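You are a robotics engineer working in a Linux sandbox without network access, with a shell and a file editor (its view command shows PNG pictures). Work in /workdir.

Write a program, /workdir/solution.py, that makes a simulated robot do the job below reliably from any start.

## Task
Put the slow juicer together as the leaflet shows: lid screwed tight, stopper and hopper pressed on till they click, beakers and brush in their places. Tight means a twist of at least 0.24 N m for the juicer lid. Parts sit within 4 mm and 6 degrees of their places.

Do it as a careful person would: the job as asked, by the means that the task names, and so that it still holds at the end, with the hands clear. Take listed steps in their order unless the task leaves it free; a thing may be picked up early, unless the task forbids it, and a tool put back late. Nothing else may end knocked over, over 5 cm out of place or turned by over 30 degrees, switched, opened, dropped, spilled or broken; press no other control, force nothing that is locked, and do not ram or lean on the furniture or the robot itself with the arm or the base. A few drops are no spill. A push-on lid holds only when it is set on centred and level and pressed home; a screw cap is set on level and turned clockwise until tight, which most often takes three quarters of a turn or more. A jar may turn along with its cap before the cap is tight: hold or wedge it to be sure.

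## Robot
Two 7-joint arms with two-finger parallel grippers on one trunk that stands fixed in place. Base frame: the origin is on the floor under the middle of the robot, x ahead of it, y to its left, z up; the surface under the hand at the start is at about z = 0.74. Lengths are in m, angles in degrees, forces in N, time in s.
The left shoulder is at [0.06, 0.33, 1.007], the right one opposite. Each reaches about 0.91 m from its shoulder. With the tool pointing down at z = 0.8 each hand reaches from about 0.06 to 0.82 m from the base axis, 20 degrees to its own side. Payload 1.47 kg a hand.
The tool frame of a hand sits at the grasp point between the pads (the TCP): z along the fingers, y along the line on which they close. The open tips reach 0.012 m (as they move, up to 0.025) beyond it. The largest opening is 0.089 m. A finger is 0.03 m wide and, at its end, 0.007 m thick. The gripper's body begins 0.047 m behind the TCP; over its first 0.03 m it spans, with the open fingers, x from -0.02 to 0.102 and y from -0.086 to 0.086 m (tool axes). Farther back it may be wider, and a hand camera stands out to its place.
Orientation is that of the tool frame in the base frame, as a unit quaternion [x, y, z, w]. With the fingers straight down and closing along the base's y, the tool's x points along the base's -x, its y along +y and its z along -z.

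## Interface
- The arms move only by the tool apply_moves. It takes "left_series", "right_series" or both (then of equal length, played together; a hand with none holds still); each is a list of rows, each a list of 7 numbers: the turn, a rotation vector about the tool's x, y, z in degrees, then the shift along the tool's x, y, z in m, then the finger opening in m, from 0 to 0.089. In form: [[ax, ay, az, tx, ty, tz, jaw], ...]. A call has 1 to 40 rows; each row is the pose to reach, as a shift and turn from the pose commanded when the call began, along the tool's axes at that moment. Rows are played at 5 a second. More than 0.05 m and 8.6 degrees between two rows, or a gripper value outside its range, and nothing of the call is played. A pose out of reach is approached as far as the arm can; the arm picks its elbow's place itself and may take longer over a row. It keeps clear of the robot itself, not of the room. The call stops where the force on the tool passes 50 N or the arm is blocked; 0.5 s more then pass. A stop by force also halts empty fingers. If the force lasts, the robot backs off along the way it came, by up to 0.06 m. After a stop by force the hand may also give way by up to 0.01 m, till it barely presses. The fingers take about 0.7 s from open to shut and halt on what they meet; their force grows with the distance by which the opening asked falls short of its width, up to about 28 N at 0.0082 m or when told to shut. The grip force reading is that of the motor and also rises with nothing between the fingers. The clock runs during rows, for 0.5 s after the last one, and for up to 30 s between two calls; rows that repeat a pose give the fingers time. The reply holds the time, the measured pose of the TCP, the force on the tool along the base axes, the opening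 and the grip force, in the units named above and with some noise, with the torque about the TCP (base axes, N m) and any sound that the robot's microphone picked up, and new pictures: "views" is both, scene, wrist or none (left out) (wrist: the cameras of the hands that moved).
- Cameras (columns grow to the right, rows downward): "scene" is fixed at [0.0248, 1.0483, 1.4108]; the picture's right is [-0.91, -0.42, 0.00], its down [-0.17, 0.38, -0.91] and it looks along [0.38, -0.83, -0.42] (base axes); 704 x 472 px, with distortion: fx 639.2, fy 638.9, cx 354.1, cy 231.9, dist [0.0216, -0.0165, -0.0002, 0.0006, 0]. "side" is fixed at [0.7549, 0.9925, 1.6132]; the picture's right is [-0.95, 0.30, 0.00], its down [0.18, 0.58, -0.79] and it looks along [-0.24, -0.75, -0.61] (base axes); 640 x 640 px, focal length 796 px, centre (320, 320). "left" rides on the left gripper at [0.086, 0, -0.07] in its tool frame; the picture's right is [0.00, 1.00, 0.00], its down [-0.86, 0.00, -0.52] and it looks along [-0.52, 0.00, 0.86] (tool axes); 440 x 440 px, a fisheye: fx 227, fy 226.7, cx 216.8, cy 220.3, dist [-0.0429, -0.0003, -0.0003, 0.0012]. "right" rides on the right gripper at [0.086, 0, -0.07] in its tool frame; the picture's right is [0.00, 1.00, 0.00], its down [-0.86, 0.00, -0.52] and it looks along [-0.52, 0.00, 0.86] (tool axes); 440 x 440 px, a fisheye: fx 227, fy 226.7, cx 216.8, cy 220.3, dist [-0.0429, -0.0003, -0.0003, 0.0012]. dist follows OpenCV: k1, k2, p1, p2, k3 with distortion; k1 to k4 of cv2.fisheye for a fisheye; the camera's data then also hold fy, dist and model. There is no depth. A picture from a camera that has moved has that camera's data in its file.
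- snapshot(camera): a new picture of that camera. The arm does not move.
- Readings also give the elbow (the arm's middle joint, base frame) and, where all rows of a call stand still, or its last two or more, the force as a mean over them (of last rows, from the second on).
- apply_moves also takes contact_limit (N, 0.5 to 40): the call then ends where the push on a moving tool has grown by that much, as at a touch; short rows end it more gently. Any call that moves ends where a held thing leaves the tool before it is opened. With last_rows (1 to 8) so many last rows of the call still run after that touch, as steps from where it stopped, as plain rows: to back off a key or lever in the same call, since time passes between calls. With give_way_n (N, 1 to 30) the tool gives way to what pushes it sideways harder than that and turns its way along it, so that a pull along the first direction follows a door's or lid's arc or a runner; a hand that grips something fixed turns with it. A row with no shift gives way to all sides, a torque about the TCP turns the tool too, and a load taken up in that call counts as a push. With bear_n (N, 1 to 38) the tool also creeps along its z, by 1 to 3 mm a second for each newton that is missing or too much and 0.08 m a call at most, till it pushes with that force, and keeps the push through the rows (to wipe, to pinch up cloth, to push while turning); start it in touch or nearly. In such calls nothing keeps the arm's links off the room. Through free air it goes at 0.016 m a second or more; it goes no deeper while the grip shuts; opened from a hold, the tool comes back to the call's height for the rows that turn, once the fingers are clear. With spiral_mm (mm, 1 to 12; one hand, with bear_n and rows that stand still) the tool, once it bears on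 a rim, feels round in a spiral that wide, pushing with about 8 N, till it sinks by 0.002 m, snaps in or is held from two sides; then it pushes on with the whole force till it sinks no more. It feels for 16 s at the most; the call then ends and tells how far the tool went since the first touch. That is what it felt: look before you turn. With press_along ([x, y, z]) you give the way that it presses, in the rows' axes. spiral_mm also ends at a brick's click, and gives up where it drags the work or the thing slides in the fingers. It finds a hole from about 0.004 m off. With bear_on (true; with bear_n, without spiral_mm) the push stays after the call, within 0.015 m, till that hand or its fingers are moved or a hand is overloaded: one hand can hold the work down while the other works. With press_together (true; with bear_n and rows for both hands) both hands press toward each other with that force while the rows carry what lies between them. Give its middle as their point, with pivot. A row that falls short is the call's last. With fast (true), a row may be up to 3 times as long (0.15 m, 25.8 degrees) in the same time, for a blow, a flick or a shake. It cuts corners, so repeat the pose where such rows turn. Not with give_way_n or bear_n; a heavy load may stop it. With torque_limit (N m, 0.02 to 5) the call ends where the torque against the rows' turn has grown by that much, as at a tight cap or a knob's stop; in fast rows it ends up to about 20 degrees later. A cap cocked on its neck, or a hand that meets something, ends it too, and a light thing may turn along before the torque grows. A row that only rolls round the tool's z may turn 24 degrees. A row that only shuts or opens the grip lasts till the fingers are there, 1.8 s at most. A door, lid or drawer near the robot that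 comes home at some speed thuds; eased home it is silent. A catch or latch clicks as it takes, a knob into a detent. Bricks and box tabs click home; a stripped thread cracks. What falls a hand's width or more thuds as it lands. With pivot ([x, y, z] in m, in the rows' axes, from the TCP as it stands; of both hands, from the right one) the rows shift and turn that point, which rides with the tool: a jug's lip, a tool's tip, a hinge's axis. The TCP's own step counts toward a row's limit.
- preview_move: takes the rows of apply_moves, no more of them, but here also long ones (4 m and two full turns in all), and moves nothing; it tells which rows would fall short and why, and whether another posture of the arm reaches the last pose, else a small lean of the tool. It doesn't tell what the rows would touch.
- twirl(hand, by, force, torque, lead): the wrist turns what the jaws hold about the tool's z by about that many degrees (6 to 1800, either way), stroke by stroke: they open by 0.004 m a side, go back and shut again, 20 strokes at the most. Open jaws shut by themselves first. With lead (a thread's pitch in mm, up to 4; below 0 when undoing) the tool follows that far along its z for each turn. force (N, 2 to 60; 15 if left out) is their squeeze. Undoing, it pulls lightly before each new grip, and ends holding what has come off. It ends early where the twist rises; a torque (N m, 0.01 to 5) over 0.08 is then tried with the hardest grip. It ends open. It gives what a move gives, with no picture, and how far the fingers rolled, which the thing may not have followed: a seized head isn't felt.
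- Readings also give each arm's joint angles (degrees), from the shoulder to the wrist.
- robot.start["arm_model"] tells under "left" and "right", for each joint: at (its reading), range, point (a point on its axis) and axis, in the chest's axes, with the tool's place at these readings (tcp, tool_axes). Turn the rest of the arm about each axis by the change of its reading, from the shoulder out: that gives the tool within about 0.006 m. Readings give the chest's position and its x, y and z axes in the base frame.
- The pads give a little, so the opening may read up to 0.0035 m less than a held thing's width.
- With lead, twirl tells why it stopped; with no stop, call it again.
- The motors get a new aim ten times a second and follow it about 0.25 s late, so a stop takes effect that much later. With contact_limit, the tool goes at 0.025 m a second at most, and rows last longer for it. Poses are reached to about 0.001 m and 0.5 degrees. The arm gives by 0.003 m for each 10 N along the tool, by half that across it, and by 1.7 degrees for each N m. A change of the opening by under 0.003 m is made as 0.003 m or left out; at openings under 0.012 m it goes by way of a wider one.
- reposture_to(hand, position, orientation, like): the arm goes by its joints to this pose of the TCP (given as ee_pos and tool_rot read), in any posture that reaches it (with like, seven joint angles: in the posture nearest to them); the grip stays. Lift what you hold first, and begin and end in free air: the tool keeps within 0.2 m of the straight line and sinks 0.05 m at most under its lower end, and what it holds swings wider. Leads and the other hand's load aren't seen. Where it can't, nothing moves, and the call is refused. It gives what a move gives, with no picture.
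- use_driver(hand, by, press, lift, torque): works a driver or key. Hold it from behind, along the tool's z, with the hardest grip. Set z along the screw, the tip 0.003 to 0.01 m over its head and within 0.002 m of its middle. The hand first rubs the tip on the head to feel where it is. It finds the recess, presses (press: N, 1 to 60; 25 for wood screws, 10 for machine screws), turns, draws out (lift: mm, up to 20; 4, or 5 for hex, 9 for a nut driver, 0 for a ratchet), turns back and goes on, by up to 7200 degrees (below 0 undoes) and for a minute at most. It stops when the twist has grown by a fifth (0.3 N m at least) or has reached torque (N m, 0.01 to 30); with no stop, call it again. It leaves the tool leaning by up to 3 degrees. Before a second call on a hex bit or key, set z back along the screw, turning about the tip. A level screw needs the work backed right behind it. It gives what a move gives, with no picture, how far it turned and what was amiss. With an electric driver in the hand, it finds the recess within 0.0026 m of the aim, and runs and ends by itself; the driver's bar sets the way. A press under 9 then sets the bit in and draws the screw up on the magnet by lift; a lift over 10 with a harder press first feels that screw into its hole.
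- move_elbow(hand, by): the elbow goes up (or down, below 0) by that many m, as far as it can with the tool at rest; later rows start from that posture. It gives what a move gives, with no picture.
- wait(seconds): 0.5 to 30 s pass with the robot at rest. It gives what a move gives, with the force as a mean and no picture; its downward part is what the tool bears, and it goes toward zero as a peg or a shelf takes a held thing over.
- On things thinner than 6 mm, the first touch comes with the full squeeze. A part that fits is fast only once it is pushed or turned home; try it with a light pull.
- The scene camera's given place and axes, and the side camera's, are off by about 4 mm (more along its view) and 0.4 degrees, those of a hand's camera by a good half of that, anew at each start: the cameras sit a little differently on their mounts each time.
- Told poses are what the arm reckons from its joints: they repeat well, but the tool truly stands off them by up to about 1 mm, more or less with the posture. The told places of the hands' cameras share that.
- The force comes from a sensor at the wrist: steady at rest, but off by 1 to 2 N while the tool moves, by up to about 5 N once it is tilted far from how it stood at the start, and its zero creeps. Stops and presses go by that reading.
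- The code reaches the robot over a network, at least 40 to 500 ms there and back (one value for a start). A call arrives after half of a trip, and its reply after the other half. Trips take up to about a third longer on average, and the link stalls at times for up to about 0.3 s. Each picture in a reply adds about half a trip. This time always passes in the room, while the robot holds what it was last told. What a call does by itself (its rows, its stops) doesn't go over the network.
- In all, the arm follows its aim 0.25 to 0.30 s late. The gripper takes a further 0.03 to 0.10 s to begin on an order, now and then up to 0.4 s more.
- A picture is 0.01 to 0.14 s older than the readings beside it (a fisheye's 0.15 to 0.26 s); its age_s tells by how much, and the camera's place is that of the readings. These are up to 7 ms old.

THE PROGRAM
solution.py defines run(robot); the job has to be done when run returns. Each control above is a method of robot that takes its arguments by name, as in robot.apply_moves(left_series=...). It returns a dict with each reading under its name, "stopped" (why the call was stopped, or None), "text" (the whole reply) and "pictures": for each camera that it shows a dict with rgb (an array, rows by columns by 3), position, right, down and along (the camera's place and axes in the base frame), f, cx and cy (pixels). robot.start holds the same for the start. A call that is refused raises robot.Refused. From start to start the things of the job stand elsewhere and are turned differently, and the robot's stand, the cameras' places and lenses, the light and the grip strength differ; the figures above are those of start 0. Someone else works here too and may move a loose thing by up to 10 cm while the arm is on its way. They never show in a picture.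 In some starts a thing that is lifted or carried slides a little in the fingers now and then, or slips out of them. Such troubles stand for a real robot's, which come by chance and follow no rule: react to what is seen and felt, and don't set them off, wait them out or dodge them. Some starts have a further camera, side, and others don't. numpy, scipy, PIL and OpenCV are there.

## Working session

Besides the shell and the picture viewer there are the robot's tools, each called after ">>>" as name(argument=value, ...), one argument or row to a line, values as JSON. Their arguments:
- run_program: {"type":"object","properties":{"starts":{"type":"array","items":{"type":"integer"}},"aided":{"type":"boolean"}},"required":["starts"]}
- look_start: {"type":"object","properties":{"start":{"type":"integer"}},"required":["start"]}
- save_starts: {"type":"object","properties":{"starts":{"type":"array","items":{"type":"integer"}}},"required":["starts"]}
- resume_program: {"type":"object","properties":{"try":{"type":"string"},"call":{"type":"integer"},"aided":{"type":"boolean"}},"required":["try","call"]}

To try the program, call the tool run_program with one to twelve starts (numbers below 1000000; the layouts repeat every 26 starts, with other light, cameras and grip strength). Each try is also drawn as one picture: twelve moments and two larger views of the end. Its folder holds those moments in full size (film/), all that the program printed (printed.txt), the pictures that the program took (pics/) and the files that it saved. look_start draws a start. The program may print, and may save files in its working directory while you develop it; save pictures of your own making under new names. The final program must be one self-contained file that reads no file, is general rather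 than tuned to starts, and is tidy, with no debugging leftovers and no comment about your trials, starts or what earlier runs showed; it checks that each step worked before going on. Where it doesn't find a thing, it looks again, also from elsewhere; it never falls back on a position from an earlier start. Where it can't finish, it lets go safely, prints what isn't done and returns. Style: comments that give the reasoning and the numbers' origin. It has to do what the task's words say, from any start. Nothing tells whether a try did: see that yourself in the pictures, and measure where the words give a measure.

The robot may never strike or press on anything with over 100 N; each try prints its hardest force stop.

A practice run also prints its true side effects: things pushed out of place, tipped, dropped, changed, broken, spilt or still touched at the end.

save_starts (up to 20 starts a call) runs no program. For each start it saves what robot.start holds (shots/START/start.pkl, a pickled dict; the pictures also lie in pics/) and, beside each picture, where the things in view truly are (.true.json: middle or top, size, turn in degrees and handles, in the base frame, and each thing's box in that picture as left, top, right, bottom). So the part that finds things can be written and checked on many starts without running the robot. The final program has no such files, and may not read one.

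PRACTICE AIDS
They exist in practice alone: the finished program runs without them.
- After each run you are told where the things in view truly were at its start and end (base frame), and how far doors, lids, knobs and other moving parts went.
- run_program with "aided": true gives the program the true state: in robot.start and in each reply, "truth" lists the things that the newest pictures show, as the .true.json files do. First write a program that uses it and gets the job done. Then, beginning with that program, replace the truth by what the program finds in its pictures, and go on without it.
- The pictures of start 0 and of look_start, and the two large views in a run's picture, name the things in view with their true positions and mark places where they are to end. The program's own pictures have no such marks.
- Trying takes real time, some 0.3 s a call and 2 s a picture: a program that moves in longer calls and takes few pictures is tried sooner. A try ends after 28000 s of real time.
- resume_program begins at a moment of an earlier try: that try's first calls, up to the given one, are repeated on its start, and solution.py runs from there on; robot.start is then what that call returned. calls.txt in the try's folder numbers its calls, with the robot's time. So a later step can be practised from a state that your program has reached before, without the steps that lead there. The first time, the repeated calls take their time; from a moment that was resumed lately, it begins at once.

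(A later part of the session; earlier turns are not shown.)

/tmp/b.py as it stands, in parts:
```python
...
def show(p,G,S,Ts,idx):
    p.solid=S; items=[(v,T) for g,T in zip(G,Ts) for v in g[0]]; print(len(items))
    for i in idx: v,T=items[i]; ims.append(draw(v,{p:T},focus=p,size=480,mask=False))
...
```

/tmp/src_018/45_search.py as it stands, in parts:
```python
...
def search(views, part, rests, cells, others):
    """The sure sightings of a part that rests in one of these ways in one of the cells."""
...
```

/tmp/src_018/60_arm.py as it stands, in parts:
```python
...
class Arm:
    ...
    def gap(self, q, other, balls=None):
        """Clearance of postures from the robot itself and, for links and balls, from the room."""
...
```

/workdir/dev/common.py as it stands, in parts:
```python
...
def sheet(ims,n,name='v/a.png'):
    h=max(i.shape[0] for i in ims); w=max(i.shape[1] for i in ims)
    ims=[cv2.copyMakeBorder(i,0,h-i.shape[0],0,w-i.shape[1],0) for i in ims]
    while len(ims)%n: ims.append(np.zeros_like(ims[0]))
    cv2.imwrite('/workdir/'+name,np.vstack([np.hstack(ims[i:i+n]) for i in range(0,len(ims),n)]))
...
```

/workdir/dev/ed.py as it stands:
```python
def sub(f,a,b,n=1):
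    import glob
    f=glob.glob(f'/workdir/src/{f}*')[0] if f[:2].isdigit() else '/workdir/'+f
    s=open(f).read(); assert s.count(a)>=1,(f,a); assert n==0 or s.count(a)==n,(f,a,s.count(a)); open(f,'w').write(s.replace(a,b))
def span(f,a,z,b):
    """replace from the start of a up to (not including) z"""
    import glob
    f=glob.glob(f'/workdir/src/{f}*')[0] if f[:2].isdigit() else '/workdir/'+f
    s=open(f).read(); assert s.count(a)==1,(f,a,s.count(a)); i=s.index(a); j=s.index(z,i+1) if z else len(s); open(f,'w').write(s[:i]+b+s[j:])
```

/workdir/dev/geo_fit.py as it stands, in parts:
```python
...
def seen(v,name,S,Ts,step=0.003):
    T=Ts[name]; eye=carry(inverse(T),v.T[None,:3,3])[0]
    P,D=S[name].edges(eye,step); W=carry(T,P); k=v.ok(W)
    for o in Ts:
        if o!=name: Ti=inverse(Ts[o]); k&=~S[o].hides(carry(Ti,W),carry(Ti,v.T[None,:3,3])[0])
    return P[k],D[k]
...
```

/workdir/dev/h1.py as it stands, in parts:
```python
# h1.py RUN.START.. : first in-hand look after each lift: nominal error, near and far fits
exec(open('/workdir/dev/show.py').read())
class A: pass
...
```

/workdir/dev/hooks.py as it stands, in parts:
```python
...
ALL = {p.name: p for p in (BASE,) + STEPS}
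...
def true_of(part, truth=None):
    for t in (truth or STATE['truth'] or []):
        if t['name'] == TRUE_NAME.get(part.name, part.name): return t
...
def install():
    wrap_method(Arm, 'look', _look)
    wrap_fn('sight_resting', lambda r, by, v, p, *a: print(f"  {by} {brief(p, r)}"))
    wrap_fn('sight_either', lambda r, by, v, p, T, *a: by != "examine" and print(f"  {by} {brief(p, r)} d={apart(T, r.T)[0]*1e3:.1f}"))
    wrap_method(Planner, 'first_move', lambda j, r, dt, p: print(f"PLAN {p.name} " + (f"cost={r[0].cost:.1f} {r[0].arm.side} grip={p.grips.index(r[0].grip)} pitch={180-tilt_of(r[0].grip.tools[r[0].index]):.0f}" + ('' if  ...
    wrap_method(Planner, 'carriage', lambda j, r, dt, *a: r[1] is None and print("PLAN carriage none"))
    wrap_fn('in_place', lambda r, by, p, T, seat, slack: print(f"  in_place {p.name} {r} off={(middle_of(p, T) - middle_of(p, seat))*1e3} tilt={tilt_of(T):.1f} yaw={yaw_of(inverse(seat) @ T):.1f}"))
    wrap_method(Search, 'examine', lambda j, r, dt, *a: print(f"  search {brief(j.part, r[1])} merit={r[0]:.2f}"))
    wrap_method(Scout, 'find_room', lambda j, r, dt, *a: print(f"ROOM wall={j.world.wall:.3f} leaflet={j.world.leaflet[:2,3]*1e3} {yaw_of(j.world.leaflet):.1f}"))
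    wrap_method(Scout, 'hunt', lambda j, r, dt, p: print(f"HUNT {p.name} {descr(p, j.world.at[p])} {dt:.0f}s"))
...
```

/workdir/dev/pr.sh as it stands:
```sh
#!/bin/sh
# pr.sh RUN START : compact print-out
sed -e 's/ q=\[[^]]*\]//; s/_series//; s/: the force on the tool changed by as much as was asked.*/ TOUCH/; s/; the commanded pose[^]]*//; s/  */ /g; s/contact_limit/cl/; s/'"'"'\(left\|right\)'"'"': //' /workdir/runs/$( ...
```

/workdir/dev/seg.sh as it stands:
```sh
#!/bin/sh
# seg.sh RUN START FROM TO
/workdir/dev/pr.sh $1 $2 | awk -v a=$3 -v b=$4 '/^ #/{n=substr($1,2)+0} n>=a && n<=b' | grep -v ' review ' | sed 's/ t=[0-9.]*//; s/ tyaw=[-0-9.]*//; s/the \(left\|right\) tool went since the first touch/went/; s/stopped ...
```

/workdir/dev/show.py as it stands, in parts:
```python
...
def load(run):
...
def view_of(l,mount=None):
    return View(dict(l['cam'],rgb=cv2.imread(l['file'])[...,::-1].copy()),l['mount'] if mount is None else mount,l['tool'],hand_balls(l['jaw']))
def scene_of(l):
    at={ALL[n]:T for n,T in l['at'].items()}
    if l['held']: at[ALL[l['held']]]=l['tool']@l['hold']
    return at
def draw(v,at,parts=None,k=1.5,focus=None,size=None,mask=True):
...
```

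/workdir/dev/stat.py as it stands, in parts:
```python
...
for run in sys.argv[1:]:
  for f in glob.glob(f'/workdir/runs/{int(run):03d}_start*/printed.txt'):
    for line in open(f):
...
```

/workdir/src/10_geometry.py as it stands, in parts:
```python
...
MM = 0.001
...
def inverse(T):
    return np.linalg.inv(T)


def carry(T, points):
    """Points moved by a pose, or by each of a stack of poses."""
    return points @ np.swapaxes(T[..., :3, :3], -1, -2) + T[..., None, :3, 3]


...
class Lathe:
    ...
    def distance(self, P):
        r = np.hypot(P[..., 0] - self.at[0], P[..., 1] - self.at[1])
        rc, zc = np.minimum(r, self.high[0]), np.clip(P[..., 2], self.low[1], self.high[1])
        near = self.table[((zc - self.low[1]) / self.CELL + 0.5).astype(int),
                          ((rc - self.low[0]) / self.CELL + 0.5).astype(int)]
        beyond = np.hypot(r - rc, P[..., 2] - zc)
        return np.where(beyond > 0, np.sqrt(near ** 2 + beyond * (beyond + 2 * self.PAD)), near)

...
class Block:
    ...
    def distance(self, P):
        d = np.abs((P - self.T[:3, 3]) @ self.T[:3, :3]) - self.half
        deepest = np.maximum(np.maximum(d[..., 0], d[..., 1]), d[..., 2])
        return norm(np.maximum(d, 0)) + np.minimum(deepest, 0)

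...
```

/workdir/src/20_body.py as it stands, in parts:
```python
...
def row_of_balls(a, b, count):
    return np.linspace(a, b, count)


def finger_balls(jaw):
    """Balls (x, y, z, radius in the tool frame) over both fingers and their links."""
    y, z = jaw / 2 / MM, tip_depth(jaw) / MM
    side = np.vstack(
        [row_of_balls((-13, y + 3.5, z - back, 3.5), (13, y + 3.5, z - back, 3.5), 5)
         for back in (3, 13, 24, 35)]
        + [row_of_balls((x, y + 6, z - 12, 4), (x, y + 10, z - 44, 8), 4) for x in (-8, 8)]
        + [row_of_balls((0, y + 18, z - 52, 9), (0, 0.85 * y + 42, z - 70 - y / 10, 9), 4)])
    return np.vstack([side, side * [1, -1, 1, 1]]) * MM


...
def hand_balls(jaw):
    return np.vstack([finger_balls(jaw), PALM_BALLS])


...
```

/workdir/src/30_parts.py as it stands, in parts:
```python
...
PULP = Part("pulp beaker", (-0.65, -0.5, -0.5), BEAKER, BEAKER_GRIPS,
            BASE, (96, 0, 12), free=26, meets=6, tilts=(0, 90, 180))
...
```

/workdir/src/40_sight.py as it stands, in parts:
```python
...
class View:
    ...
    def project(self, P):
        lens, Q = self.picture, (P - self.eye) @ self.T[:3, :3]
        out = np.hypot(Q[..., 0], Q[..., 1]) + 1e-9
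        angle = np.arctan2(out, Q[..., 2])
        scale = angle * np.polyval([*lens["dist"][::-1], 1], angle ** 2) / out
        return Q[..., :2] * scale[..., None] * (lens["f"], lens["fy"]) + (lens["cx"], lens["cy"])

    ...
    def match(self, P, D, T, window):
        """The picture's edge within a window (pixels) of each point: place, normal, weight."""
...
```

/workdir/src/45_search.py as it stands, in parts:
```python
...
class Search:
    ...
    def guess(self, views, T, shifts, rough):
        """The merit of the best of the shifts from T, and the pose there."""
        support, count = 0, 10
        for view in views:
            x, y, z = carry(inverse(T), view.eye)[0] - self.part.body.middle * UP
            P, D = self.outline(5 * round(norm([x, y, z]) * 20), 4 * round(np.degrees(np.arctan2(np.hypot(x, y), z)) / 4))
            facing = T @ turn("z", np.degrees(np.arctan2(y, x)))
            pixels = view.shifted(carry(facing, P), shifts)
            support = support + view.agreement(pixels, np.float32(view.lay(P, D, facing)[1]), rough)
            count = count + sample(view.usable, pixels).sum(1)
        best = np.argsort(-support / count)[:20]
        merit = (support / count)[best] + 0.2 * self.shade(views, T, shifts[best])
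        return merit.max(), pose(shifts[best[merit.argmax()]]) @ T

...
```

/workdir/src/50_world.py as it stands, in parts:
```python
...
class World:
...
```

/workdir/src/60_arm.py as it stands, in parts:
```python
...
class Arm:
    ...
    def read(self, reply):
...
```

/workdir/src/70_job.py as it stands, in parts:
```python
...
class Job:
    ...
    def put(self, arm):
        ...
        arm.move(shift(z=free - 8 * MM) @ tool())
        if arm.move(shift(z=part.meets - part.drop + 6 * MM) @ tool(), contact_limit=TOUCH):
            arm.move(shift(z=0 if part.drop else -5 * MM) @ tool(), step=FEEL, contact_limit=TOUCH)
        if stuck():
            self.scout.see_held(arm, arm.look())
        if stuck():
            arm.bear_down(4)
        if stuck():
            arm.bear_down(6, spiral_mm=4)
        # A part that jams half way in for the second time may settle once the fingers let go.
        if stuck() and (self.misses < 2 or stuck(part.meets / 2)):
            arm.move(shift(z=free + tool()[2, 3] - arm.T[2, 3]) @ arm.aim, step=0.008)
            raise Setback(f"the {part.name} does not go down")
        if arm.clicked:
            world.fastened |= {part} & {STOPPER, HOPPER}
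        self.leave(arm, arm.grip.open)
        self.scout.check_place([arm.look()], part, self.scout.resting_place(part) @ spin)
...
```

>>> run_program(
  starts=[13,15,16,17,18,19],
  aided=true,
)

```text
start 13: the program ran to its end; ended at 631 s after 255 calls; force stops 0; side effects: none; picture: runs/022_start13/film.png
truly, at the start (base frame, m): juicer base middle [0.59, -0.13, 0.815], turned -90.0 degrees; juice beaker middle [0.43, 0.051, 0.775], turned -161.0 degrees; pulp beaker middle [0.348, -0.305, 0.775], turned -138.0 degrees; foam sieve middle [0.305, 0.115, 0.753], turned -53.0 degrees; juicing bowl middle [0.579, 0.2, 0.771], turned 4.0 degrees; wiper frame middle [0.467, -0.437, 0.77], turned 162.0 degrees; strainer cone middle [0.745, -0.127, 0.775], turned 166.0 degrees; auger middle [0.827, -0.418, 0.782], turned -172.0 degrees; food pusher middle [0.732, -0.251, 0.788], turned 70.0 degrees; cleaning brush middle [0.437, -0.211, 0.748], turned 1.0 degrees; spout stopper middle [0.482, -0.244, 0.751], turned 38.0 degrees; juicer lid middle [0.661, -0.375, 0.787], turned 8.0 degrees; juicer hopper middle [0.749, 0.096, 0.761], turned 94.0 degrees; feeder flower middle [0.485, 0.315, 0.746], turned -44.0 degrees; bee guard middle [0.555, 0.315, 0.748], turned 90.0 degrees; feeder flower middle [0.485, 0.385, 0.746], turned -67.0 degrees
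truly, at the end (base frame, m): juicer base middle [0.59, -0.13, 0.815], turned -90.0 degrees; juice beaker middle [0.59, -0.036, 0.787], turned -175.0 degrees; pulp beaker middle [0.59, -0.228, 0.787], turned -75.0 degrees; foam sieve middle [0.588, -0.036, 0.817], turned -121.0 degrees; juicing bowl middle [0.603, -0.158, 0.899], turned -32.0 degrees; wiper frame middle [0.467, -0.437, 0.77], turned 162.0 degrees; strainer cone middle [0.745, -0.127, 0.775], turned 166.0 degrees; auger middle [0.827, -0.418, 0.782], turned -172.0 degrees; food pusher middle [0.732, -0.251, 0.788], turned 70.0 degrees; cleaning brush middle [0.437, -0.211, 0.748], turned 1.0 degrees; spout stopper middle [0.482, -0.244, 0.751], turned 38.0 degrees; juicer lid middle [0.662, -0.375, 0.787], turned 8.0 degrees; juicer hopper middle [0.749, 0.096, 0.761], turned 94.0 degrees; feeder flower middle [0.485, 0.315, 0.746], turned -44.0 degrees; feeder flower middle [0.485, 0.385, 0.746], turned -67.0 degrees; feeder flower middle [0.485, 0.455, 0.746], turned -90.0 degrees

start 15: the program ran to its end; ended at 2225 s after 883 calls; force stops 0; side effects: none; picture: runs/022_start15/film.png
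truly, at the start (base frame, m): juicer base middle [0.589, -0.082, 0.815], turned -91.0 degrees; juice beaker middle [0.377, -0.035, 0.775], turned -137.0 degrees; pulp beaker middle [0.433, -0.192, 0.775], turned -23.0 degrees; foam sieve middle [0.417, 0.074, 0.753], turned -112.0 degrees; juicing bowl middle [0.609, 0.192, 0.771], turned -78.0 degrees; wiper frame middle [0.294, -0.195, 0.77], turned -17.0 degrees; strainer cone middle [0.555, -0.344, 0.775], turned 88.0 degrees; auger middle [0.476, -0.463, 0.782], turned 179.0 degrees; food pusher middle [0.689, -0.288, 0.788], turned -107.0 degrees; cleaning brush middle [0.464, -0.057, 0.748], turned -6.0 degrees; spout stopper middle [0.704, -0.129, 0.751], turned -98.0 degrees; juicer lid middle [0.736, -0.436, 0.787], turned 10.0 degrees; juicer hopper middle [0.742, 0.012, 0.761], turned 164.0 degrees; bee guard middle [0.555, 0.365, 0.748], turned 90.0 degrees; feeder flower middle [0.485, 0.365, 0.746], turned -44.0 degrees; bee guard middle [0.625, 0.365, 0.748], turned 90.0 degrees
truly, at the end (base frame, m): juicer base middle [0.589, -0.082, 0.815], turned -91.0 degrees; juice beaker middle [0.592, 0.012, 0.787], turned 0.0 degrees; pulp beaker middle [0.587, -0.177, 0.787], turned -74.0 degrees; foam sieve middle [0.406, 0.273, 0.765], turned 82.0 degrees; juicing bowl middle [0.584, -0.073, 0.876], turned 28.0 degrees; wiper frame middle [0.589, -0.081, 0.888], turned 176.0 degrees; strainer cone middle [0.589, -0.082, 0.893], turned 94.0 degrees; auger middle [0.589, -0.081, 0.903], turned 110.0 degrees; food pusher middle [0.689, -0.288, 0.788], turned -107.0 degrees; cleaning brush middle [0.464, -0.057, 0.748], turned -6.0 degrees; spout stopper middle [0.77, -0.053, 0.75], turned -75.0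 degrees; juicer lid middle [0.736, -0.436, 0.787], turned 10.0 degrees; juicer hopper middle [0.742, 0.012, 0.761], turned 164.0 degrees; juicer leaflet middle [0.914, -0.08, 0.873], turned -90.0 degrees; feeder flower middle [0.485, 0.365, 0.746], turned -44.0 degrees; feeder flower middle [0.485, 0.435, 0.746], turned -67.0 degrees

start 16: the program ran to its end; ended at 1453 s after 636 calls; force stops 0; side effects: none; picture: runs/022_start16/film.png
truly, at the start (base frame, m): juicer base middle [0.596, -0.028, 0.815], turned -94.0 degrees; juice beaker middle [0.395, 0.126, 0.775], turned -61.0 degrees; pulp beaker middle [0.493, -0.228, 0.775], turned -104.0 degrees; foam sieve middle [0.341, 0.229, 0.753], turned -33.0 degrees; juicing bowl middle [0.625, 0.274, 0.771], turned -92.0 degrees; wiper frame middle [0.478, -0.376, 0.77], turned 46.0 degrees; strainer cone middle [0.387, -0.22, 0.775], turned 109.0 degrees; auger middle [0.761, -0.102, 0.782], turned 96.0 degrees; food pusher middle [0.741, 0.068, 0.788], turned 48.0 degrees; cleaning brush middle [0.424, -0.062, 0.748], turned -15.0 degrees; spout stopper middle [0.478, 0.115, 0.751], turned -168.0 degrees; juicer lid middle [0.733, -0.318, 0.787], turned 173.0 degrees; juicer hopper middle [0.756, 0.166, 0.761], turned 86.0 degrees; feeder flower middle [0.485, 0.415, 0.746], turned -44.0 degrees; bee guard middle [0.555, 0.415, 0.748], turned 90.0 degrees; feeder flower middle [0.485, 0.485, 0.746], turned -67.0 degrees
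truly, at the end (base frame, m): juicer base middle [0.596, -0.028, 0.815], turned -94.0 degrees; juice beaker middle [0.603, 0.068, 0.787], turned -62.0 degrees; pulp beaker middle [0.591, -0.123, 0.787], turned 40.0 degrees; foam sieve middle [0.604, 0.068, 0.817], turned -69.0 degrees; juicing bowl middle [0.606, -0.026, 0.876], turned -94.0 degrees; wiper frame middle [0.596, -0.027, 0.888], turned -92.0 degrees; strainer cone middle [0.596, -0.027, 0.893], turned 114.0 degrees; auger middle [0.595, -0.026, 0.903], turned 82.0 degrees; food pusher middle [0.597, -0.027, 0.998], turned 41.0 degrees; cleaning brush middle [0.537, -0.079, 0.808], turned -94.0 degrees; spout stopper middle [0.602, 0.047, 0.878], turned -174.0 degrees; juicer lid middle [0.596, -0.027, 0.944], turned -11.0 degrees; juicer hopper middle [0.596, -0.027, 0.999], turned 81.0 degrees; feeder flower middle [0.485, 0.415, 0.746], turned -44.0 degrees; feeder flower middle [0.485, 0.485, 0.746], turned -67.0 degrees; bee guard middle [0.555, 0.415, 0.748], turned 90.0 degrees

start 17: the program ran to its end; ended at 999 s after 442 calls; force stops 0; side effects: none; picture: runs/022_start17/film.png
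truly, at the start (base frame, m): juicer base middle [0.595, -0.03, 0.815], turned -87.0 degrees; juice beaker middle [0.395, 0.234, 0.775], turned 84.0 degrees; pulp beaker middle [0.391, -0.325, 0.775], turned 105.0 degrees; foam sieve middle [0.378, 0.112, 0.753], turned -42.0 degrees; juicing bowl middle [0.585, 0.269, 0.771], turned -58.0 degrees; wiper frame middle [0.498, -0.41, 0.77], turned 6.0 degrees; strainer cone middle [0.631, -0.241, 0.775], turned -97.0 degrees; auger middle [0.736, -0.084, 0.782], turned 75.0 degrees; food pusher middle [0.744, 0.079, 0.788], turned -4.0 degrees; cleaning brush middle [0.472, -0.134, 0.748], turned -7.0 degrees; spout stopper middle [0.463, 0.055, 0.751], turned 3.0 degrees; juicer lid middle [0.647, -0.372, 0.787], turned -165.0 degrees; juicer hopper middle [0.76, 0.185, 0.761], turned 90.0 degrees; feeder flower middle [0.485, 0.415, 0.746], turned -44.0 degrees; bee guard middle [0.555, 0.415, 0.748], turned 90.0 degrees
truly, at the end (base frame, m): juicer base middle [0.595, -0.03, 0.815], turned -87.0 degrees; juice beaker middle [0.592, 0.064, 0.787], turned 104.0 degrees; pulp beaker middle [0.599, -0.126, 0.787], turned 104.0 degrees; foam sieve middle [0.592, 0.065, 0.817], turned -73.0 degrees; juicing bowl middle [0.606, -0.029, 0.876], turned -86.0 degrees; wiper frame middle [0.596, -0.032, 0.888], turned 96.0 degrees; strainer cone middle [0.596, -0.031, 0.893], turned -95.0 degrees; auger middle [0.594, -0.03, 0.903], turned 77.0 degrees; food pusher middle [0.597, -0.032, 0.998], turned -2.0 degrees; cleaning brush middle [0.541, -0.09, 0.808], turned -88.0 degrees; spout stopper middle [0.554, 0.04, 0.762], turned -56.0 degrees; juicer lid middle [0.596, -0.031, 0.944], turned 56.0 degrees; juicer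 hopper middle [0.596, -0.031, 0.999], turned 95.0 degrees; feeder flower middle [0.485, 0.415, 0.746], turned -44.0 degrees; feeder flower middle [0.485, 0.485, 0.746], turned -67.0 degrees; bee guard middle [0.555, 0.415, 0.748], turned 90.0 degrees

start 18: the program ran to its end; ended at 1092 s after 504 calls; force stops 0; side effects: none; picture: runs/022_start18/film.png
truly, at the start (base frame, m): juicer base middle [0.586, -0.048, 0.815], turned -91.0 degrees; juice beaker middle [0.442, 0.081, 0.775], turned -65.0 degrees; pulp beaker middle [0.412, -0.147, 0.775], turned 177.0 degrees; foam sieve middle [0.398, -0.06, 0.753], turned -15.0 degrees; juicing bowl middle [0.416, 0.271, 0.771], turned -157.0 degrees; wiper frame middle [0.531, -0.314, 0.77], turned -52.0 degrees; strainer cone middle [0.673, -0.371, 0.775], turned 7.0 degrees; auger middle [0.745, 0.01, 0.782], turned 92.0 degrees; food pusher middle [0.691, -0.251, 0.788], turned -81.0 degrees; cleaning brush middle [0.472, -0.035, 0.748], turned 13.0 degrees; spout stopper middle [0.365, 0.025, 0.751], turned -124.0 degrees; juicer lid middle [0.81, -0.375, 0.787], turned 14.0 degrees; juicer hopper middle [0.702, 0.235, 0.761], turned 8.0 degrees
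truly, at the end (base frame, m): juicer base middle [0.586, -0.048, 0.815], turned -91.0 degrees; juice beaker middle [0.587, 0.048, 0.787], turned -18.0 degrees; pulp beaker middle [0.586, -0.145, 0.787], turned -179.0 degrees; foam sieve middle [0.588, 0.047, 0.817], turned -18.0 degrees; juicing bowl middle [0.596, -0.046, 0.876], turned -91.0 degrees; wiper frame middle [0.586, -0.048, 0.888], turned 178.0 degrees; strainer cone middle [0.587, -0.048, 0.893], turned 2.0 degrees; auger middle [0.586, -0.048, 0.903], turned 87.0 degrees; food pusher middle [0.691, -0.251, 0.788], turned -81.0 degrees; cleaning brush middle [0.481, -0.069, 0.751], turned 168.0 degrees; spout stopper middle [0.588, 0.027, 0.878], turned -139.0 degrees; juicer lid middle [0.729, -0.086, 0.781], turned -76.0 degrees; juicer hopper middle [0.702, 0.235, 0.761], turned 8.0 degrees; feeder flower middle [0.485, 0.415, 0.746], turned -44.0 degrees; feeder flower middle [0.485, 0.485, 0.746], turned -67.0 degrees; bee guard middle [0.555, 0.415, 0.748], turned 90.0 degrees

start 19: the program ran to its end; ended at 1311 s after 594 calls; force stops 0; side effects: none; picture: runs/022_start19/film.png
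truly, at the start (base frame, m): juicer base middle [0.593, -0.072, 0.815], turned -97.0 degrees; juice beaker middle [0.398, 0.113, 0.775], turned -19.0 degrees; pulp beaker middle [0.532, -0.283, 0.775], turned -94.0 degrees; foam sieve middle [0.491, 0.15, 0.753], turned -160.0 degrees; juicing bowl middle [0.644, 0.187, 0.771], turned -90.0 degrees; wiper frame middle [0.524, -0.41, 0.77], turned -127.0 degrees; strainer cone middle [0.306, -0.266, 0.775], turned -122.0 degrees; auger middle [0.725, -0.278, 0.782], turned -107.0 degrees; food pusher middle [0.734, -0.06, 0.788], turned 56.0 degrees; cleaning brush middle [0.423, -0.119, 0.748], turned 15.0 degrees; spout stopper middle [0.758, -0.156, 0.751], turned -164.0 degrees; juicer lid middle [0.706, -0.445, 0.787], turned -157.0 degrees; juicer hopper middle [0.76, 0.135, 0.761], turned 90.0 degrees; feeder flower middle [0.485, 0.365, 0.746], turned -44.0 degrees
truly, at the end (base frame, m): juicer base middle [0.593, -0.072, 0.815], turned -97.0 degrees; juice beaker middle [0.604, 0.022, 0.787], turned -52.0 degrees; pulp beaker middle [0.583, -0.168, 0.787], turned -76.0 degrees; foam sieve middle [0.603, 0.02, 0.817], turned -176.0 degrees; juicing bowl middle [0.602, -0.071, 0.876], turned -97.0 degrees; wiper frame middle [0.592, -0.071, 0.888], turned -90.0 degrees; strainer cone middle [0.592, -0.071, 0.893], turned -121.0 degrees; auger middle [0.592, -0.073, 0.903], turned -104.0 degrees; food pusher middle [0.692, -0.05, 0.762], turned -147.0 degrees; cleaning brush middle [0.53, -0.121, 0.808], turned -96.0 degrees; spout stopper middle [0.602, 0.002, 0.878], turned -124.0 degrees; juicer lid middle [0.593, -0.071, 0.944], turned 17.0 degrees; juicer hopper middle [0.593, -0.071, 0.999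], turned 68.0 degrees; feeder flower middle [0.485, 0.365, 0.746], turned -44.0 degrees; feeder flower middle [0.485, 0.435, 0.746], turned -67.0 degrees; bee guard middle [0.555, 0.365, 0.748], turned 90.0 degrees
```

```bash
cd /workdir; cat > dev/ev2.py <<'E'
# ev2.py RUN [START..] : very compact event stream
import sys,re,glob
short=lambda n:n.replace(' beaker','').split()[-1]
for d in sorted(glob.glob(f'/workdir/runs/{int(sys.argv[1]):03d}_start*'),key=lambda d:int(d.split('start')[1])):
    if sys.argv[2:] and d.split('start')[1] not in sys.argv[2:]: continue
    o=[]; n=0
    for l in open(d+'/printed.txt'):
        if m:=re.match(r' +#(\d+)',l):
            n=m[1]
            if 'spiral_mm' in l: o.append(f'spiral#{n}')
            if re.search('force on the tool passed|blocked|overload|crack',l): o.append(f'!!{l.split("} ")[-1][:80]}#{n}')
        elif m:=re.match(r'DROP (.*) at \d+ low=(\d+) xy=\[ *(\S+) +(\S+)\]',l.replace(' ]',']')): o.append(f"\n  DROP#{n} {short(m[1])} h{m[2]} ({float(m[3]):.0f},{float(m[4]):.0f})")
        elif m:=re.match(r'HUNT (.*) c=\[([^]]*)\].* tilt=([\d.]+)( \| err=\[([^]]*)\].*ttilt=(\d+))?',l):
            o.append(f"found {short(m[1])}({','.join('%.0f'%float(x) for x in m[2].split())})t{float(m[3]):.0f}"+(f"/{m[6]} e{max(abs(float(x)) for x in m[5].split()):.0f}" if m[4] else ''))
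        elif l.startswith('Setback'):
            if not('slipped' in l and o and 'DROP' in o[-1]): o.append(f'#{n}['+re.sub('the |juicer |juicing |spout |food |cleaning |foam | beaker| frame| cone| out of the fingers|hand can get at ','',l[9:].strip())[:50]+']')
        elif m:=re.match(r'PLAN (.*) cost=.* (\w)\w+ grip=(\d) pitch=(\d+)(.*RELAY.*tilt=(\d+))?',l):
            if m[5] or m[3]!='0': o.append(f"{m[2]}g{m[3]}p{m[4]}"+(f">t{m[6]}" if m[5] else ''))
        elif l.startswith('PLAN carriage'): o.append('joint')
        elif re.match('GIVEN|Not done|The juicer|Trace|\w*Error|REFUSED|DROP',l): o.append(l.strip()[:70])
    print('==',d.split('/')[-1],' '.join(o))
E
python dev/ev2.py 22
```

```text
== 022_start13 
  DROP#53 pulp h37 (523,-295) found pulp(579,-333,775)t77/77 e1 rg1p90>t90 
  DROP#119 sieve h112 (563,-22) found sieve(471,-5,854)t24/65 e78 #134[sieve is not where it was] found sieve(549,-10,776)t66/65 e1 
  DROP#178 bowl h172 (592,-115) found bowl(493,61,902)t158/35 e219 #190[no bowl] found bowl(501,-62,1084)t88/35 e184 REFUSED reposture_to it found no way there; nothing moved {'hand': 'le REFUSED reposture_to it found no way there; nothing moved {'hand': 'le #210[bowl is not where it was] Traceback (most recent call last):
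== 022_start15 
  DROP#36 juice h49 (500,35) found juice(531,161,888)t131/18 e124 found brush(462,-56,748)t90/90 e2 #65[juice is not where it was] found juice(409,238,904)t118/18 e201 lg1p60 #82[juice is not where it was] found juice(482,318,1011)t91/18 e280 #102[juice is not where it was] found juice(364,359,1067)t137/18 e322 REFUSED reposture_to it found no way there; nothing moved {'hand': 'le REFUSED reposture_to it found no way there; nothing moved {'hand': 'le #121[juice is not where it was] found juice(490,36,786)t162/18 e5 lg1p135>t90 
  DROP#190 pulp h121 (519,-155) found pulp(458,-163,775)t0/0 e1 
  DROP#234 sieve h102 (592,14) found sieve(599,18,836)t0/0 e1 spiral#263 #264[sieve does not go down] spiral#274 #275[sieve does not go down] spiral#301 #302[sieve does not go down] spiral#312 #313[sieve does not go down] spiral#339 #340[sieve does not go down] GIVEN UP foam sieve [[0.592, 0.014, 0.836], 0] 
  DROP#360 bowl h121 (594,59) found bowl(562,122,777)t6/6 e21 
  DROP#402 stopper h149 (683,-107) found stopper(771,-53,750)t85/85 e1 #413[no stopper] found stopper(771,-54,750)t85/85 e1 #426[no stopper] found stopper(771,-53,750)t85/85 e1 #437[no stopper] found stopper(771,-53,750)t85/85 e1 #454[no stopper] found stopper(770,-54,750)t85/85 e1 #465[no stopper] GIVEN UP spout stopper [[0.77, -0.053, 0.75], 85] found stopper(771,-53,750)t85/85 e1 
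  DROP#485 frame h187 (589,-82) found frame(509,257,770)t0/0 e1 found sieve(405,274,765)t64/65 e1 
  DROP#548 cone h198 (588,-81) found cone(722,-180,787)t43/0 e132 rg0p60>t0 #565[strainer is not where it was] found cone(590,-83,893)t0/0 e1 
  DROP#584 auger h208 (588,-81) found auger(196,-418,799)t129/0 e393 #630[no auger] found auger(204,-463,885)t53/0 e385 #643[auger is not where it was] #689[bowl is not in its place] #730[wiper is nowhere to be seen] found stopper(770,-54,750)t85/85 e1 #741[no bowl] found bowl(672,3,1043)t150/0 e167 #752[no bowl] found bowl(831,-229,785)t60/0 e247 #772[no bowl] GIVEN UP juicing bowl [[0.584, -0.073, 0.876], 0] found bowl(584,-73,875)t2/0 e1 #783[no auger] found auger(190,-533,1008)t92/0 e452 #804[auger is not where it was] GIVEN UP auger [[0.589, -0.081, 0.903], 0] found auger(188,-470,861)t176/0 e400 #815[no brush] found brush(464,-56,748)t90/90 e1 #827[no brush] found brush(464,-58,748)t90/90 e0 #839[no brush] found brush(464,-57,748)t90/90 e0 #852[no brush] found brush(465,-58,748)t90/90 e1 #863[no brush] found brush(463,-56,748)t90/90 e1 #878[no brush] GIVEN UP cleaning brush [[0.464, -0.057, 0.748], 90] Traceback (most recent call last): KeyError: <<run_path>.Part object at 0x7fe747185a90>
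== 022_start16 
  DROP#35 juice h61 (444,112) found juice(360,90,769)t90/90 e0 lg1p60 spiral#68 #69[juice does not go down] spiral#78 #79[juice does not go down] 
  DROP#114 pulp h48 (543,-174) found pulp(553,-234,769)t90/90 e0 rg1p60 
  DROP#182 bowl h37 (615,244) found bowl(627,246,771)t0/0 e1 
  DROP#229 stopper h125 (561,69) found stopper(560,70,763)t3/0 e0 rg1p45 
  DROP#289 frame h73 (532,-212) found frame(743,-195,770)t180/180 e0 rg1p135>t88 
  DROP#351 cone h37 (456,-155) found cone(456,-154,776)t0/0 e1 
  DROP#390 auger h106 (722,-86) found auger(723,-92,782)t0/0 e0 
  DROP#499 pusher h296 (596,-26) found pusher(904,-186,762)t100/0 e307 #527[no pusher] found pusher(846,-167,777)t140/0 e249 #555[no pusher] found pusher(764,-231,845)t138/0 e204 #564[no pusher] found pusher(596,-25,998)t0/0 e2 The juicer is put together.
== 022_start17 
  DROP#37 juice h38 (589,65) found juice(591,64,787)t0/0 e1 
  DROP#84 sieve h109 (521,80) found sieve(522,80,766)t0/0 e1 
  DROP#150 stopper h145 (566,45) found stopper(550,44,770)t140/86 e8 lg1p135>t85 #167[stopper is not where it was] found stopper(554,40,761)t82/86 e1 #184[no stopper] found stopper(550,41,768)t128/86 e6 #199[no stopper] found stopper(554,40,762)t85/86 e0 #212[no stopper] found stopper(554,39,761)t85/86 e1 #223[no stopper] GIVEN UP spout stopper [[0.554, 0.04, 0.762], 86] found stopper(554,40,762)t76/86 e0 spiral#337 lg1p70 #404[no clear way for right arm] #404[no clear way for right arm] #404[no clear way for right arm] #404[no clear way for right arm] The juicer is put together.
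== 022_start18 
  DROP#34 juice h36 (491,69) found juice(471,73,775)t0/0 e1 
  DROP#77 pulp h36 (561,-160) DROP failed #79[still held] 
  DROP#184 frame h206 (566,-138) found frame(532,-488,780)t106/106 e1 rg1p150>t88 
  DROP#277 auger h208 (586,-49) found auger(586,-48,902)t0/0 e0 
  DROP#339 lid h192 (661,-156) found lid(729,-87,781)t119/119 e1 #350[no lid] found lid(729,-87,781)t119/119 e1 #360[no lid] found lid(730,-85,779)t119/119 e2 #373[no lid] found lid(729,-86,781)t119/119 e0 #386[no lid] found lid(729,-87,781)t119/119 e1 #397[no lid] GIVEN UP juicer lid [[0.729, -0.086, 0.781], 119] found lid(729,-87,781)t119/119 e1 
  DROP#420 brush h37 (460,-71) found brush(481,-69,748)t90/90 e3 rg1p90>t90 #445[fingers met something] rg1p90>t90 #454[fingers met something] lg1p90>t90 #467[fingers met something] lg1p90>t90 #476[fingers met something] rg1p90>t90 #488[fingers met something] GIVEN UP cleaning brush [[0.481, -0.069, 0.751], 90] The juicer is put together.
== 022_start19 
  DROP#75 sieve h102 (605,22) found sieve(604,23,818)t0/0 e1 
  DROP#99 bowl h120 (614,64) found bowl(633,152,774)t4/3 e2 
  DROP#175 frame h189 (588,-88) found frame(594,-72,888)t0/0 e1 
  DROP#268 lid h37 (678,-358) found lid(700,-368,788)t0/0 e0 
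  DROP#321 hopper h80 (695,57) found hopper(692,97,761)t0/0 e2 #343[hopper is not where it was] found hopper(642,163,761)t0/0 e1 
  DROP#397 pusher h311 (628,-18) found pusher(783,-20,761)t83/83 e6 rg1p45 #425[pusher slipped] found pusher(691,-50,761)t83/83 e1 #437[no pusher] found pusher(847,-216,769)t144/83 e166 #448[no pusher] found pusher(751,-286,865)t133/83 e236 #457[no pusher] found pusher(710,-188,941)t143/83 e179 rg1p90>t83 #472[pusher is not where it was] GIVEN UP food pusher [[0.692, -0.05, 0.762], 83] found pusher(836,-218,787)t131/83 e168 
  DROP#500 brush h61 (508,-115) found brush(501,17,844)t27/66 e94 #524[brush is not where it was] found brush(517,-77,774)t64/66 e2 The juicer is put together./workdir/dev/ev2.py:20: SyntaxWarning: invalid escape sequence '\w'
  elif re.match('GIVEN|Not done|The juicer|Trace|\w*Error|REFUSED|DROP',l): o.append(l.strip()[:70])
```

```bash
cd /workdir; sed -i "s/re.match('GIVEN/re.match(r'GIVEN/" dev/ev2.py; for s in 13 15; do grep -A40 Traceback runs/022_start$s/printed.txt | grep -E 'File|Error' | sed 's/.*, in //' | tr '\n' '>' ; echo; done; f() { dev/seg.sh $@ | grep -v -E 'repos|UNSURE|wait| search ' | sed 's/M=\[[^]]*\] //; s/apply //' | cut -c1-140; echo; }; f 22 15 249 264; f 22 16 50 69;  f 22 18 438 445
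```

```text
run>run>run>work>attempt>assemble>assemble>g>hunt>seek>anyhow>best>guess>agreement>
run>run>run>work>attempt>finish>face_brush>KeyError: <<run_path>.Part object at 0x7fe747185a90>>
 confirm foam sieve s=0.91 n=183 c=[599.6 17.8 836.3] yaw=58.5 tilt=0.1 | err=[ 0.6 -1.2 1.3] ttilt=0
 #251 r p=[599.9 17.5 859.7] F=[0.7, -0.9, 0.6] w=78.7 {4, 'cl': 6} 
 #252 r p=[599.9 18. 860.1] F=[0.5, -1.0, 0.4] w=58.3 {1} 
 #253 r p=[599.7 17.2 932.6] F=[0.6, -0.6, 0.1] w=58.3 {11} 
 #254 r p=[594.6 13.3 879.8] F=[0.2, -1.0, 0.8] w=58.3 {24} 
 swung foam sieve s=0.80 n=205 c=[595.2 12.7 855.7] yaw=58.5 tilt=0.4 | err=[ 1.2 -1.3 0.7] ttilt=0 d=1.1
 confirm juice beaker s=0.89 n=150 c=[594. 13.4 787. ] yaw=58.7 tilt=0.0 | err=[ 1. -0.6 0. ] ttilt=180
 #257 r p=[593.4 14.4 871.4] F=[0.4, -0.8, 0.6] w=58.3 {1} 
 #258 r p=[594.1 14. 865.3] F=[0.6, -0.7, 0.6] w=58.3 {1, 'cl': 4} 
 #259 r p=[593.7 14.5 860.1] F=[0.5, -0.6, 0.9] w=58.3 {11, 'cl': 4} ["stop6 TOUCH
 swung foam sieve s=0.78 n=205 c=[594.5 14. 836.5] yaw=58.4 tilt=0.4 | err=[ 0.5 -1. 0.5] ttilt=0 d=0.5
 #262 r p=[594. 14.1 860. ] F=[-0.4, -0.8, 4.9] w=58.3 {5, 'bear_n': 4} 
 #263 r p=[593.4 15.9 858.8] F=[0.0, -1.5, 6.4] w=57.6 {5, 'bear_n': 6, 'spiral_mm': 4} ['went: [-0.0005, 0.0019, -0.0013]']
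 #264 r p=[592.8 15.8 875.4] F=[0.3, -0.8, 0.5] w=57.6 {3} 
Setback: the foam sieve does not go down

 #50 l p=[518.9 241.2 890.3] F=[-0.1, -0.7, -0.2] w=78.1 {1} 
 confirm juice beaker s=0.72 n=201 c=[360.6 91. 769. ] yaw=-165.4 tilt=90.0 | err=[0.6 1. 0. ] ttilt=90
 #54 l p=[328.5 82.7 817.5] F=[-0.3, -0.7, -0.3] w=78.1 {3, 'cl': 6} 
 confirm juice beaker s=0.71 n=239 c=[360.9 90.8 769. ] yaw=-165.7 tilt=90.0 | err=[0.9 0.8 0. ] ttilt=90
 #57 l p=[351.2 88.4 778.9] F=[-0.3, -0.8, 0.1] w=78.1 {4, 'cl': 6} 
 #58 l p=[350.3 88.4 778.7] F=[0.2, -0.4, -0.2] w=56.5 {1} 
 #59 l p=[350.6 88.7 813.7] F=[0.0, -0.4, -1.0] w=56.5 {6} 
 #60 l p=[608.5 83. 823.2] F=[-3.7, 7.8, 1.9] w=56.2 {25} 
 swung juice beaker s=0.78 n=214 c=[603.7 74.2 812.1] yaw=-124.2 tilt=1.1 | err=[10.7 13.2 18.1] ttilt=11 d=0.9
 confirm base s=0.63 n=575 c=[596.6 -27.9 814.5] yaw=-92.9 tilt=0.0 | err=[ 0.6 0.1 -0.5] ttilt=0
 #63 l p=[608. 75.8 822.4] F=[-2.6, 7.6, 10.8] w=56.5 {1} 
 #64 l p=[608.3 75.9 822.3] F=[-0.1, -1.0, -0.1] w=56.5 {1, 'cl': 4} ["stop1 TOUCH
 swung juice beaker s=0.71 n=217 c=[605.1 70.5 814.4] yaw=-122.6 tilt=1.1 | err=[ 9.1 12.5 21.4] ttilt=0 d=6.0
 #67 l p=[608.4 76. 822.2] F=[-1.3, 0.2, 3.7] w=56.5 {5, 'bear_n': 4} 
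 #68 l p=[607.2 75.1 823.1] F=[1.8, 0.8, 5.5] w=56.5 {5, 'bear_n': 6, 'spiral_mm': 4} ['went: [-0.0011, -0.0011, 0.0008]']
 #69 l p=[607.3 75.2 823. ] F=[1.4, 2.2, 9.0] w=56.5 {1} 
Setback: the juice beaker does not go down

 confirm cleaning brush s=0.53 n=155 c=[478.6 -70. 747.8] yaw=-97.2 tilt=90.0 | err=[-2.4 -1. -3.2] ttilt=90
 #441 r p=[473.6 -79.3 812.6] F=[-0.9, 0.3, -0.2] w=35.5 {4, 'cl': 6} 
 confirm cleaning brush s=0.52 n=216 c=[478.9 -69.2 747.8] yaw=-95.4 tilt=90.0 | err=[-2.1 -0.2 -3.2] ttilt=90
 #444 r p=[473.9 -77.6 800.6] F=[-2.4, -0.4, -0.2] w=35.5 {4, 'cl': 6} ["stop3 TOUCH
 #445 r p=[473.9 -78. 846.1] F=[-1.2, 0.0, -0.3] w=35.5 {3} 
Setback: the fingers met something
PLAN cleaning brush cost=8.0 right grip=1 pitch=90 RELAY [400.5 156.2] tilt=90 2.6s
```

```bash
cd /workdir; export OMP_NUM_THREADS=1; cat > dev/at.py <<'E'
# at.py RUN.START#CALL ... : the looks at (or just after) these calls
exec(open('/workdir/dev/show.py').read())
ims=[]
for a in sys.argv[1:]:
    run,n=a.rstrip('r').split('#'); L=load(run); l=[l for l in L if l['n']>=int(n) and l['file']][0]
    im=draw(view_of(l),scene_of(l),[] if a[-1]=='r' else None,k=1.2,mask=False); cv2.putText(im,f"{run}#{l['n']}",(4,16),0,0.6,(0,255,0)); ims.append(im)
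sheet(ims,min(3,len(ims)))
E
cat > dev/gap.py <<'E'
# gap.py RUN.START CALL x y z : nearest hand balls, with the last look's orientation
exec(open('/workdir/dev/show.py').read())
L=load(sys.argv[1]); l=[l for l in L if l['n']<=int(sys.argv[2])][-1]
T=l['tool'].copy(); T[:3,3]=np.array(sys.argv[3:6],float)*MM; print(T.round(2).tolist())
b=hand_balls(l['jaw']); P=carry(T,b[:,:3]); R=[]
for n,A in l['at'].items():
    g=ALL[n].solid.distance(carry(inverse(A),P))-b[:,3]; i=g.argmin(); R.append((round(g[i]*1e3,1),n,b[i]*1e3,P[i]*1e3))
for r in sorted(R,key=lambda r:r[0])[:4]: print(*r)
E
python dev/at.py 22.15#130r 22.15#230r 22.16#61; python dev/gap.py 22.16 63 608.5 83 823.2; python dev/gap.py 22.18 444 473.9 -77.6 800; dev/seg.sh 22 16 60 63 | grep '#' | cut -c1-130;  for n in 444 453 466 475 487; do dev/seg.sh 22 18 $n $n | head -1 | cut -c1-100; done
```

```text
[[-0.28, -0.83, -0.49, 0.61], [-0.43, 0.56, -0.7, 0.08], [0.86, 0.02, -0.51, 0.82], [0.0, 0.0, 0.0, 1.0]]
19.4 base [ 13.  -31.6  18.6   3.5] [621.9  46.5 824.3]
31.1 food pusher [  0.  -65.9 -51.2   9. ] [688.1  82.  848.3]
40.9 juicer hopper [-48. -10. -90.  15.] [674.2 161.5 827.9]
42.1 juicing bowl [ -48.   10. -107.   15.] [666.1 184.7 837. ]
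[[0.13, 0.99, -0.0, 0.47], [0.99, -0.13, -0.0, -0.08], [-0.0, -0.0, -1.0, 0.8], [0.0, 0.0, 0.0, 1.0]]
3.8 base [  0.   57.1 -47.5   9. ] [530.7 -84.8 847.3]
6.7 juicing bowl [  0.   57.1 -47.5   9. ] [530.7 -84.8 847.3]
13.7 wiper frame [  0.   57.1 -47.5   9. ] [530.7 -84.8 847.3]
23.7 strainer cone [  0.  27. -80.  31.] [500.9 -80.9 879.9]
 #60 apply l p=[608.5 83. 823.2] F=[-3.7, 7.8, 1.9] M=[0.56, 0.14, -0.33] w=56.2 {25} 
 #61 wait l p=[608.6 83. 823.2] F=[-3.3, 7.7, 1.8] M=[0.57, 0.16, -0.35] w=56.2 {} 
 #63 apply l p=[608. 75.8 822.4] F=[-2.6, 7.6, 10.8] M=[0.35, 0.52, -0.27] w=56.5 {1} 
 #444 apply r p=[473.9 -77.6 800.6] F=[-2.4, -0.4, -0.2] M=[0.01, -0.19, -0.03] w=35.5 {4, 'cl': 6} 
 #453 apply r p=[475.2 -79.9 799.9] F=[-1.3, 0.0, 0.0] M=[0.01, -0.18, 0.0] w=35.5 {4, 'cl': 6} ["st
 #466 apply l p=[474.8 -77.9 800.7] F=[0.0, 0.1, 0.9] M=[-0.01, 0.02, 0.0] w=36.0 {4, 'cl': 6} ["sto
 #475 apply l p=[475.1 -78. 800.9] F=[0.0, 0.2, 0.8] M=[-0.03, 0.05, 0.0] w=36.0 {4, 'cl': 6} ["stop
 #487 apply r p=[472.9 -77.8 797.7] F=[-1.5, 0.3, -0.2] M=[-0.05, -0.2, 0.0] w=35.5 {4, 'cl': 6} ["s
```

View /workdir/v/a.png

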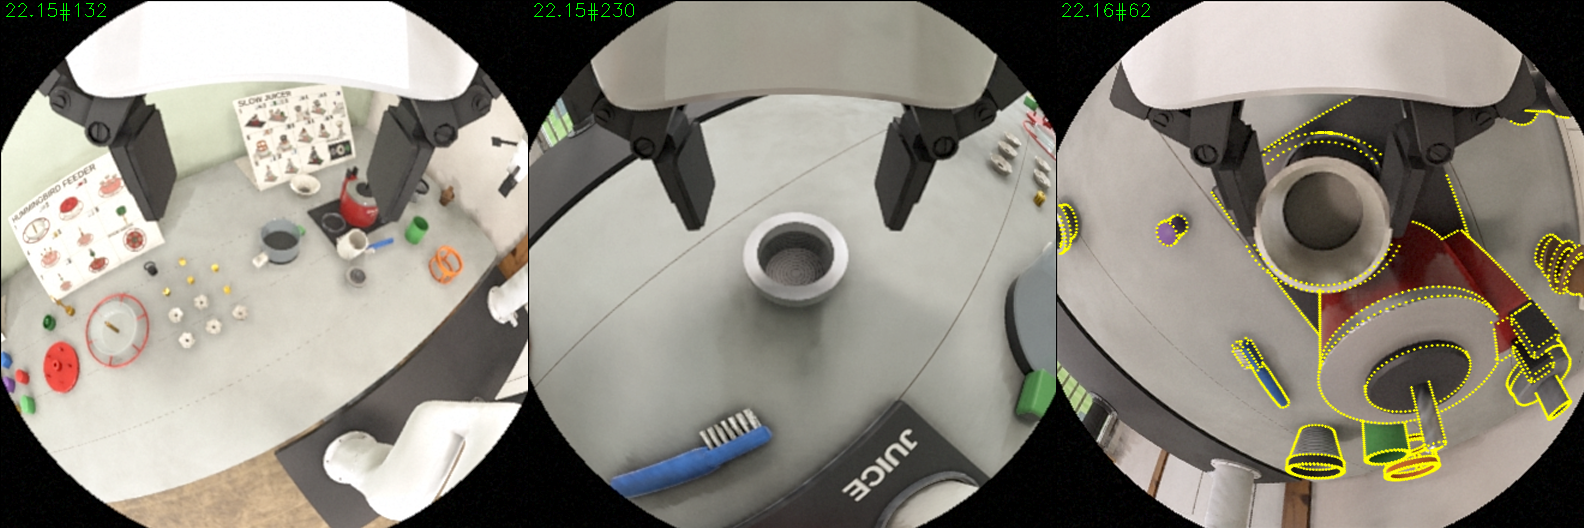

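```bash
cd /workdir; export OMP_NUM_THREADS=1; python - <<'E'
exec(open('dev/ed.py').read())
sub('20',"        + [row_of_balls((0, y + 18, z - 52, 9), (0, 0.85 * y + 42, z - 70 - y / 10, 9), 4)])",
"        + [row_of_balls((x, y + 18, z - 52, 8), (x, 0.85 * y + 42, z - 70 - y / 10, 10), 3)\n           for x in (-5, 5)])")
sub('45',"            facing = T @","            if not len(P):                            # the camera would be inside it\n                continue\n            facing = T @")
E
cat > dev/hb.py <<'E'
# hunts in the logs, for offline tests
exec(open('/workdir/dev/show.py').read())
def world_of(l):
    w=World(); w.at={ALL[n]:T for n,T in l['at'].items()}; w.fitted={ALL[n] for n in l['fitted']}; w.fastened={ALL[n] for n in l['fastened']}; w.wall,w.leaflet=l['wall'],l['leaflet']; w.lost={ALL[n]:T for n,T in l['lost'].items()}; return w
def hunts(runs):
    out=[]
    for run in runs:
        L=load(run); seen=set()
        for i,l in enumerate(L):
            for n,T in l.get('lost',{}).items():
                if i and n not in L[i-1]['lost']:
                    ls=[]
                    for m in L[i:]:
                        if n not in m['lost'] or not np.allclose(m['lost'][n],T): break
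                        if m['file']: ls.append(m)
                    t=next((t for m in L[i:i+30] if (t:=true_of(ALL[n],m['truth'] or [{'name':''}]))),None)
                    key=(n,tuple(np.round(t['centre'],2))) if t else None
                    if ls and t and key not in seen: seen.add(key); out.append(dict(id=f"{run}#{l['n']}",part=ALL[n],ls=ls,t=t,lost=T))
    return out
HR=['22.13','22.15','22.16','22.17','22.18','22.19']
E
cat > /tmp/a.py <<'E'
exec(open('/workdir/dev/hb.py').read())
H=hunts(HR); print(len(H)); ims=[]
for h in H:
    if h['id'].split('#')[0]+h['part'].name[-4:] in '22.13ieve 22.13bowl 22.15aker 22.15cone 22.15uger 22.16sher 22.19rush'.split() and h['part'] is not PULP:
        print(h['id'],h['part'].name,len(h['ls']),h['t']['centre'],h['t']['tilt'])
        for l in h['ls'][:3]:
            v=view_of(l); c=v.project(np.array(h['t']['centre'])); k=2.2; M=np.array([[-k,0,130+k*c[0]],[0,-k,130+k*c[1]]]); im=cv2.warpAffine(v.picture['rgb'][...,::-1],M,(260,260),flags=cv2.INTER_CUBIC); cv2.circle(im,(130,130),3,(0,255,255)); ims.append(im)
sheet(ims,6)
E
python /tmp/a.py
```

```text
40
22.13#125 foam sieve 3 [0.548, -0.01, 0.776] 65
22.13#184 juicing bowl 3 [0.603, -0.158, 0.899] 35
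22.15#43 juice beaker 3 [0.492, 0.037, 0.781] 18
22.15#555 strainer cone 3 [0.59, -0.082, 0.893] 0
22.15#590 auger 13 [0.589, -0.081, 0.903] 0
22.16#506 food pusher 5 [0.597, -0.027, 0.998] 0
22.19#510 cleaning brush 3 [0.518, -0.077, 0.772] 66
```

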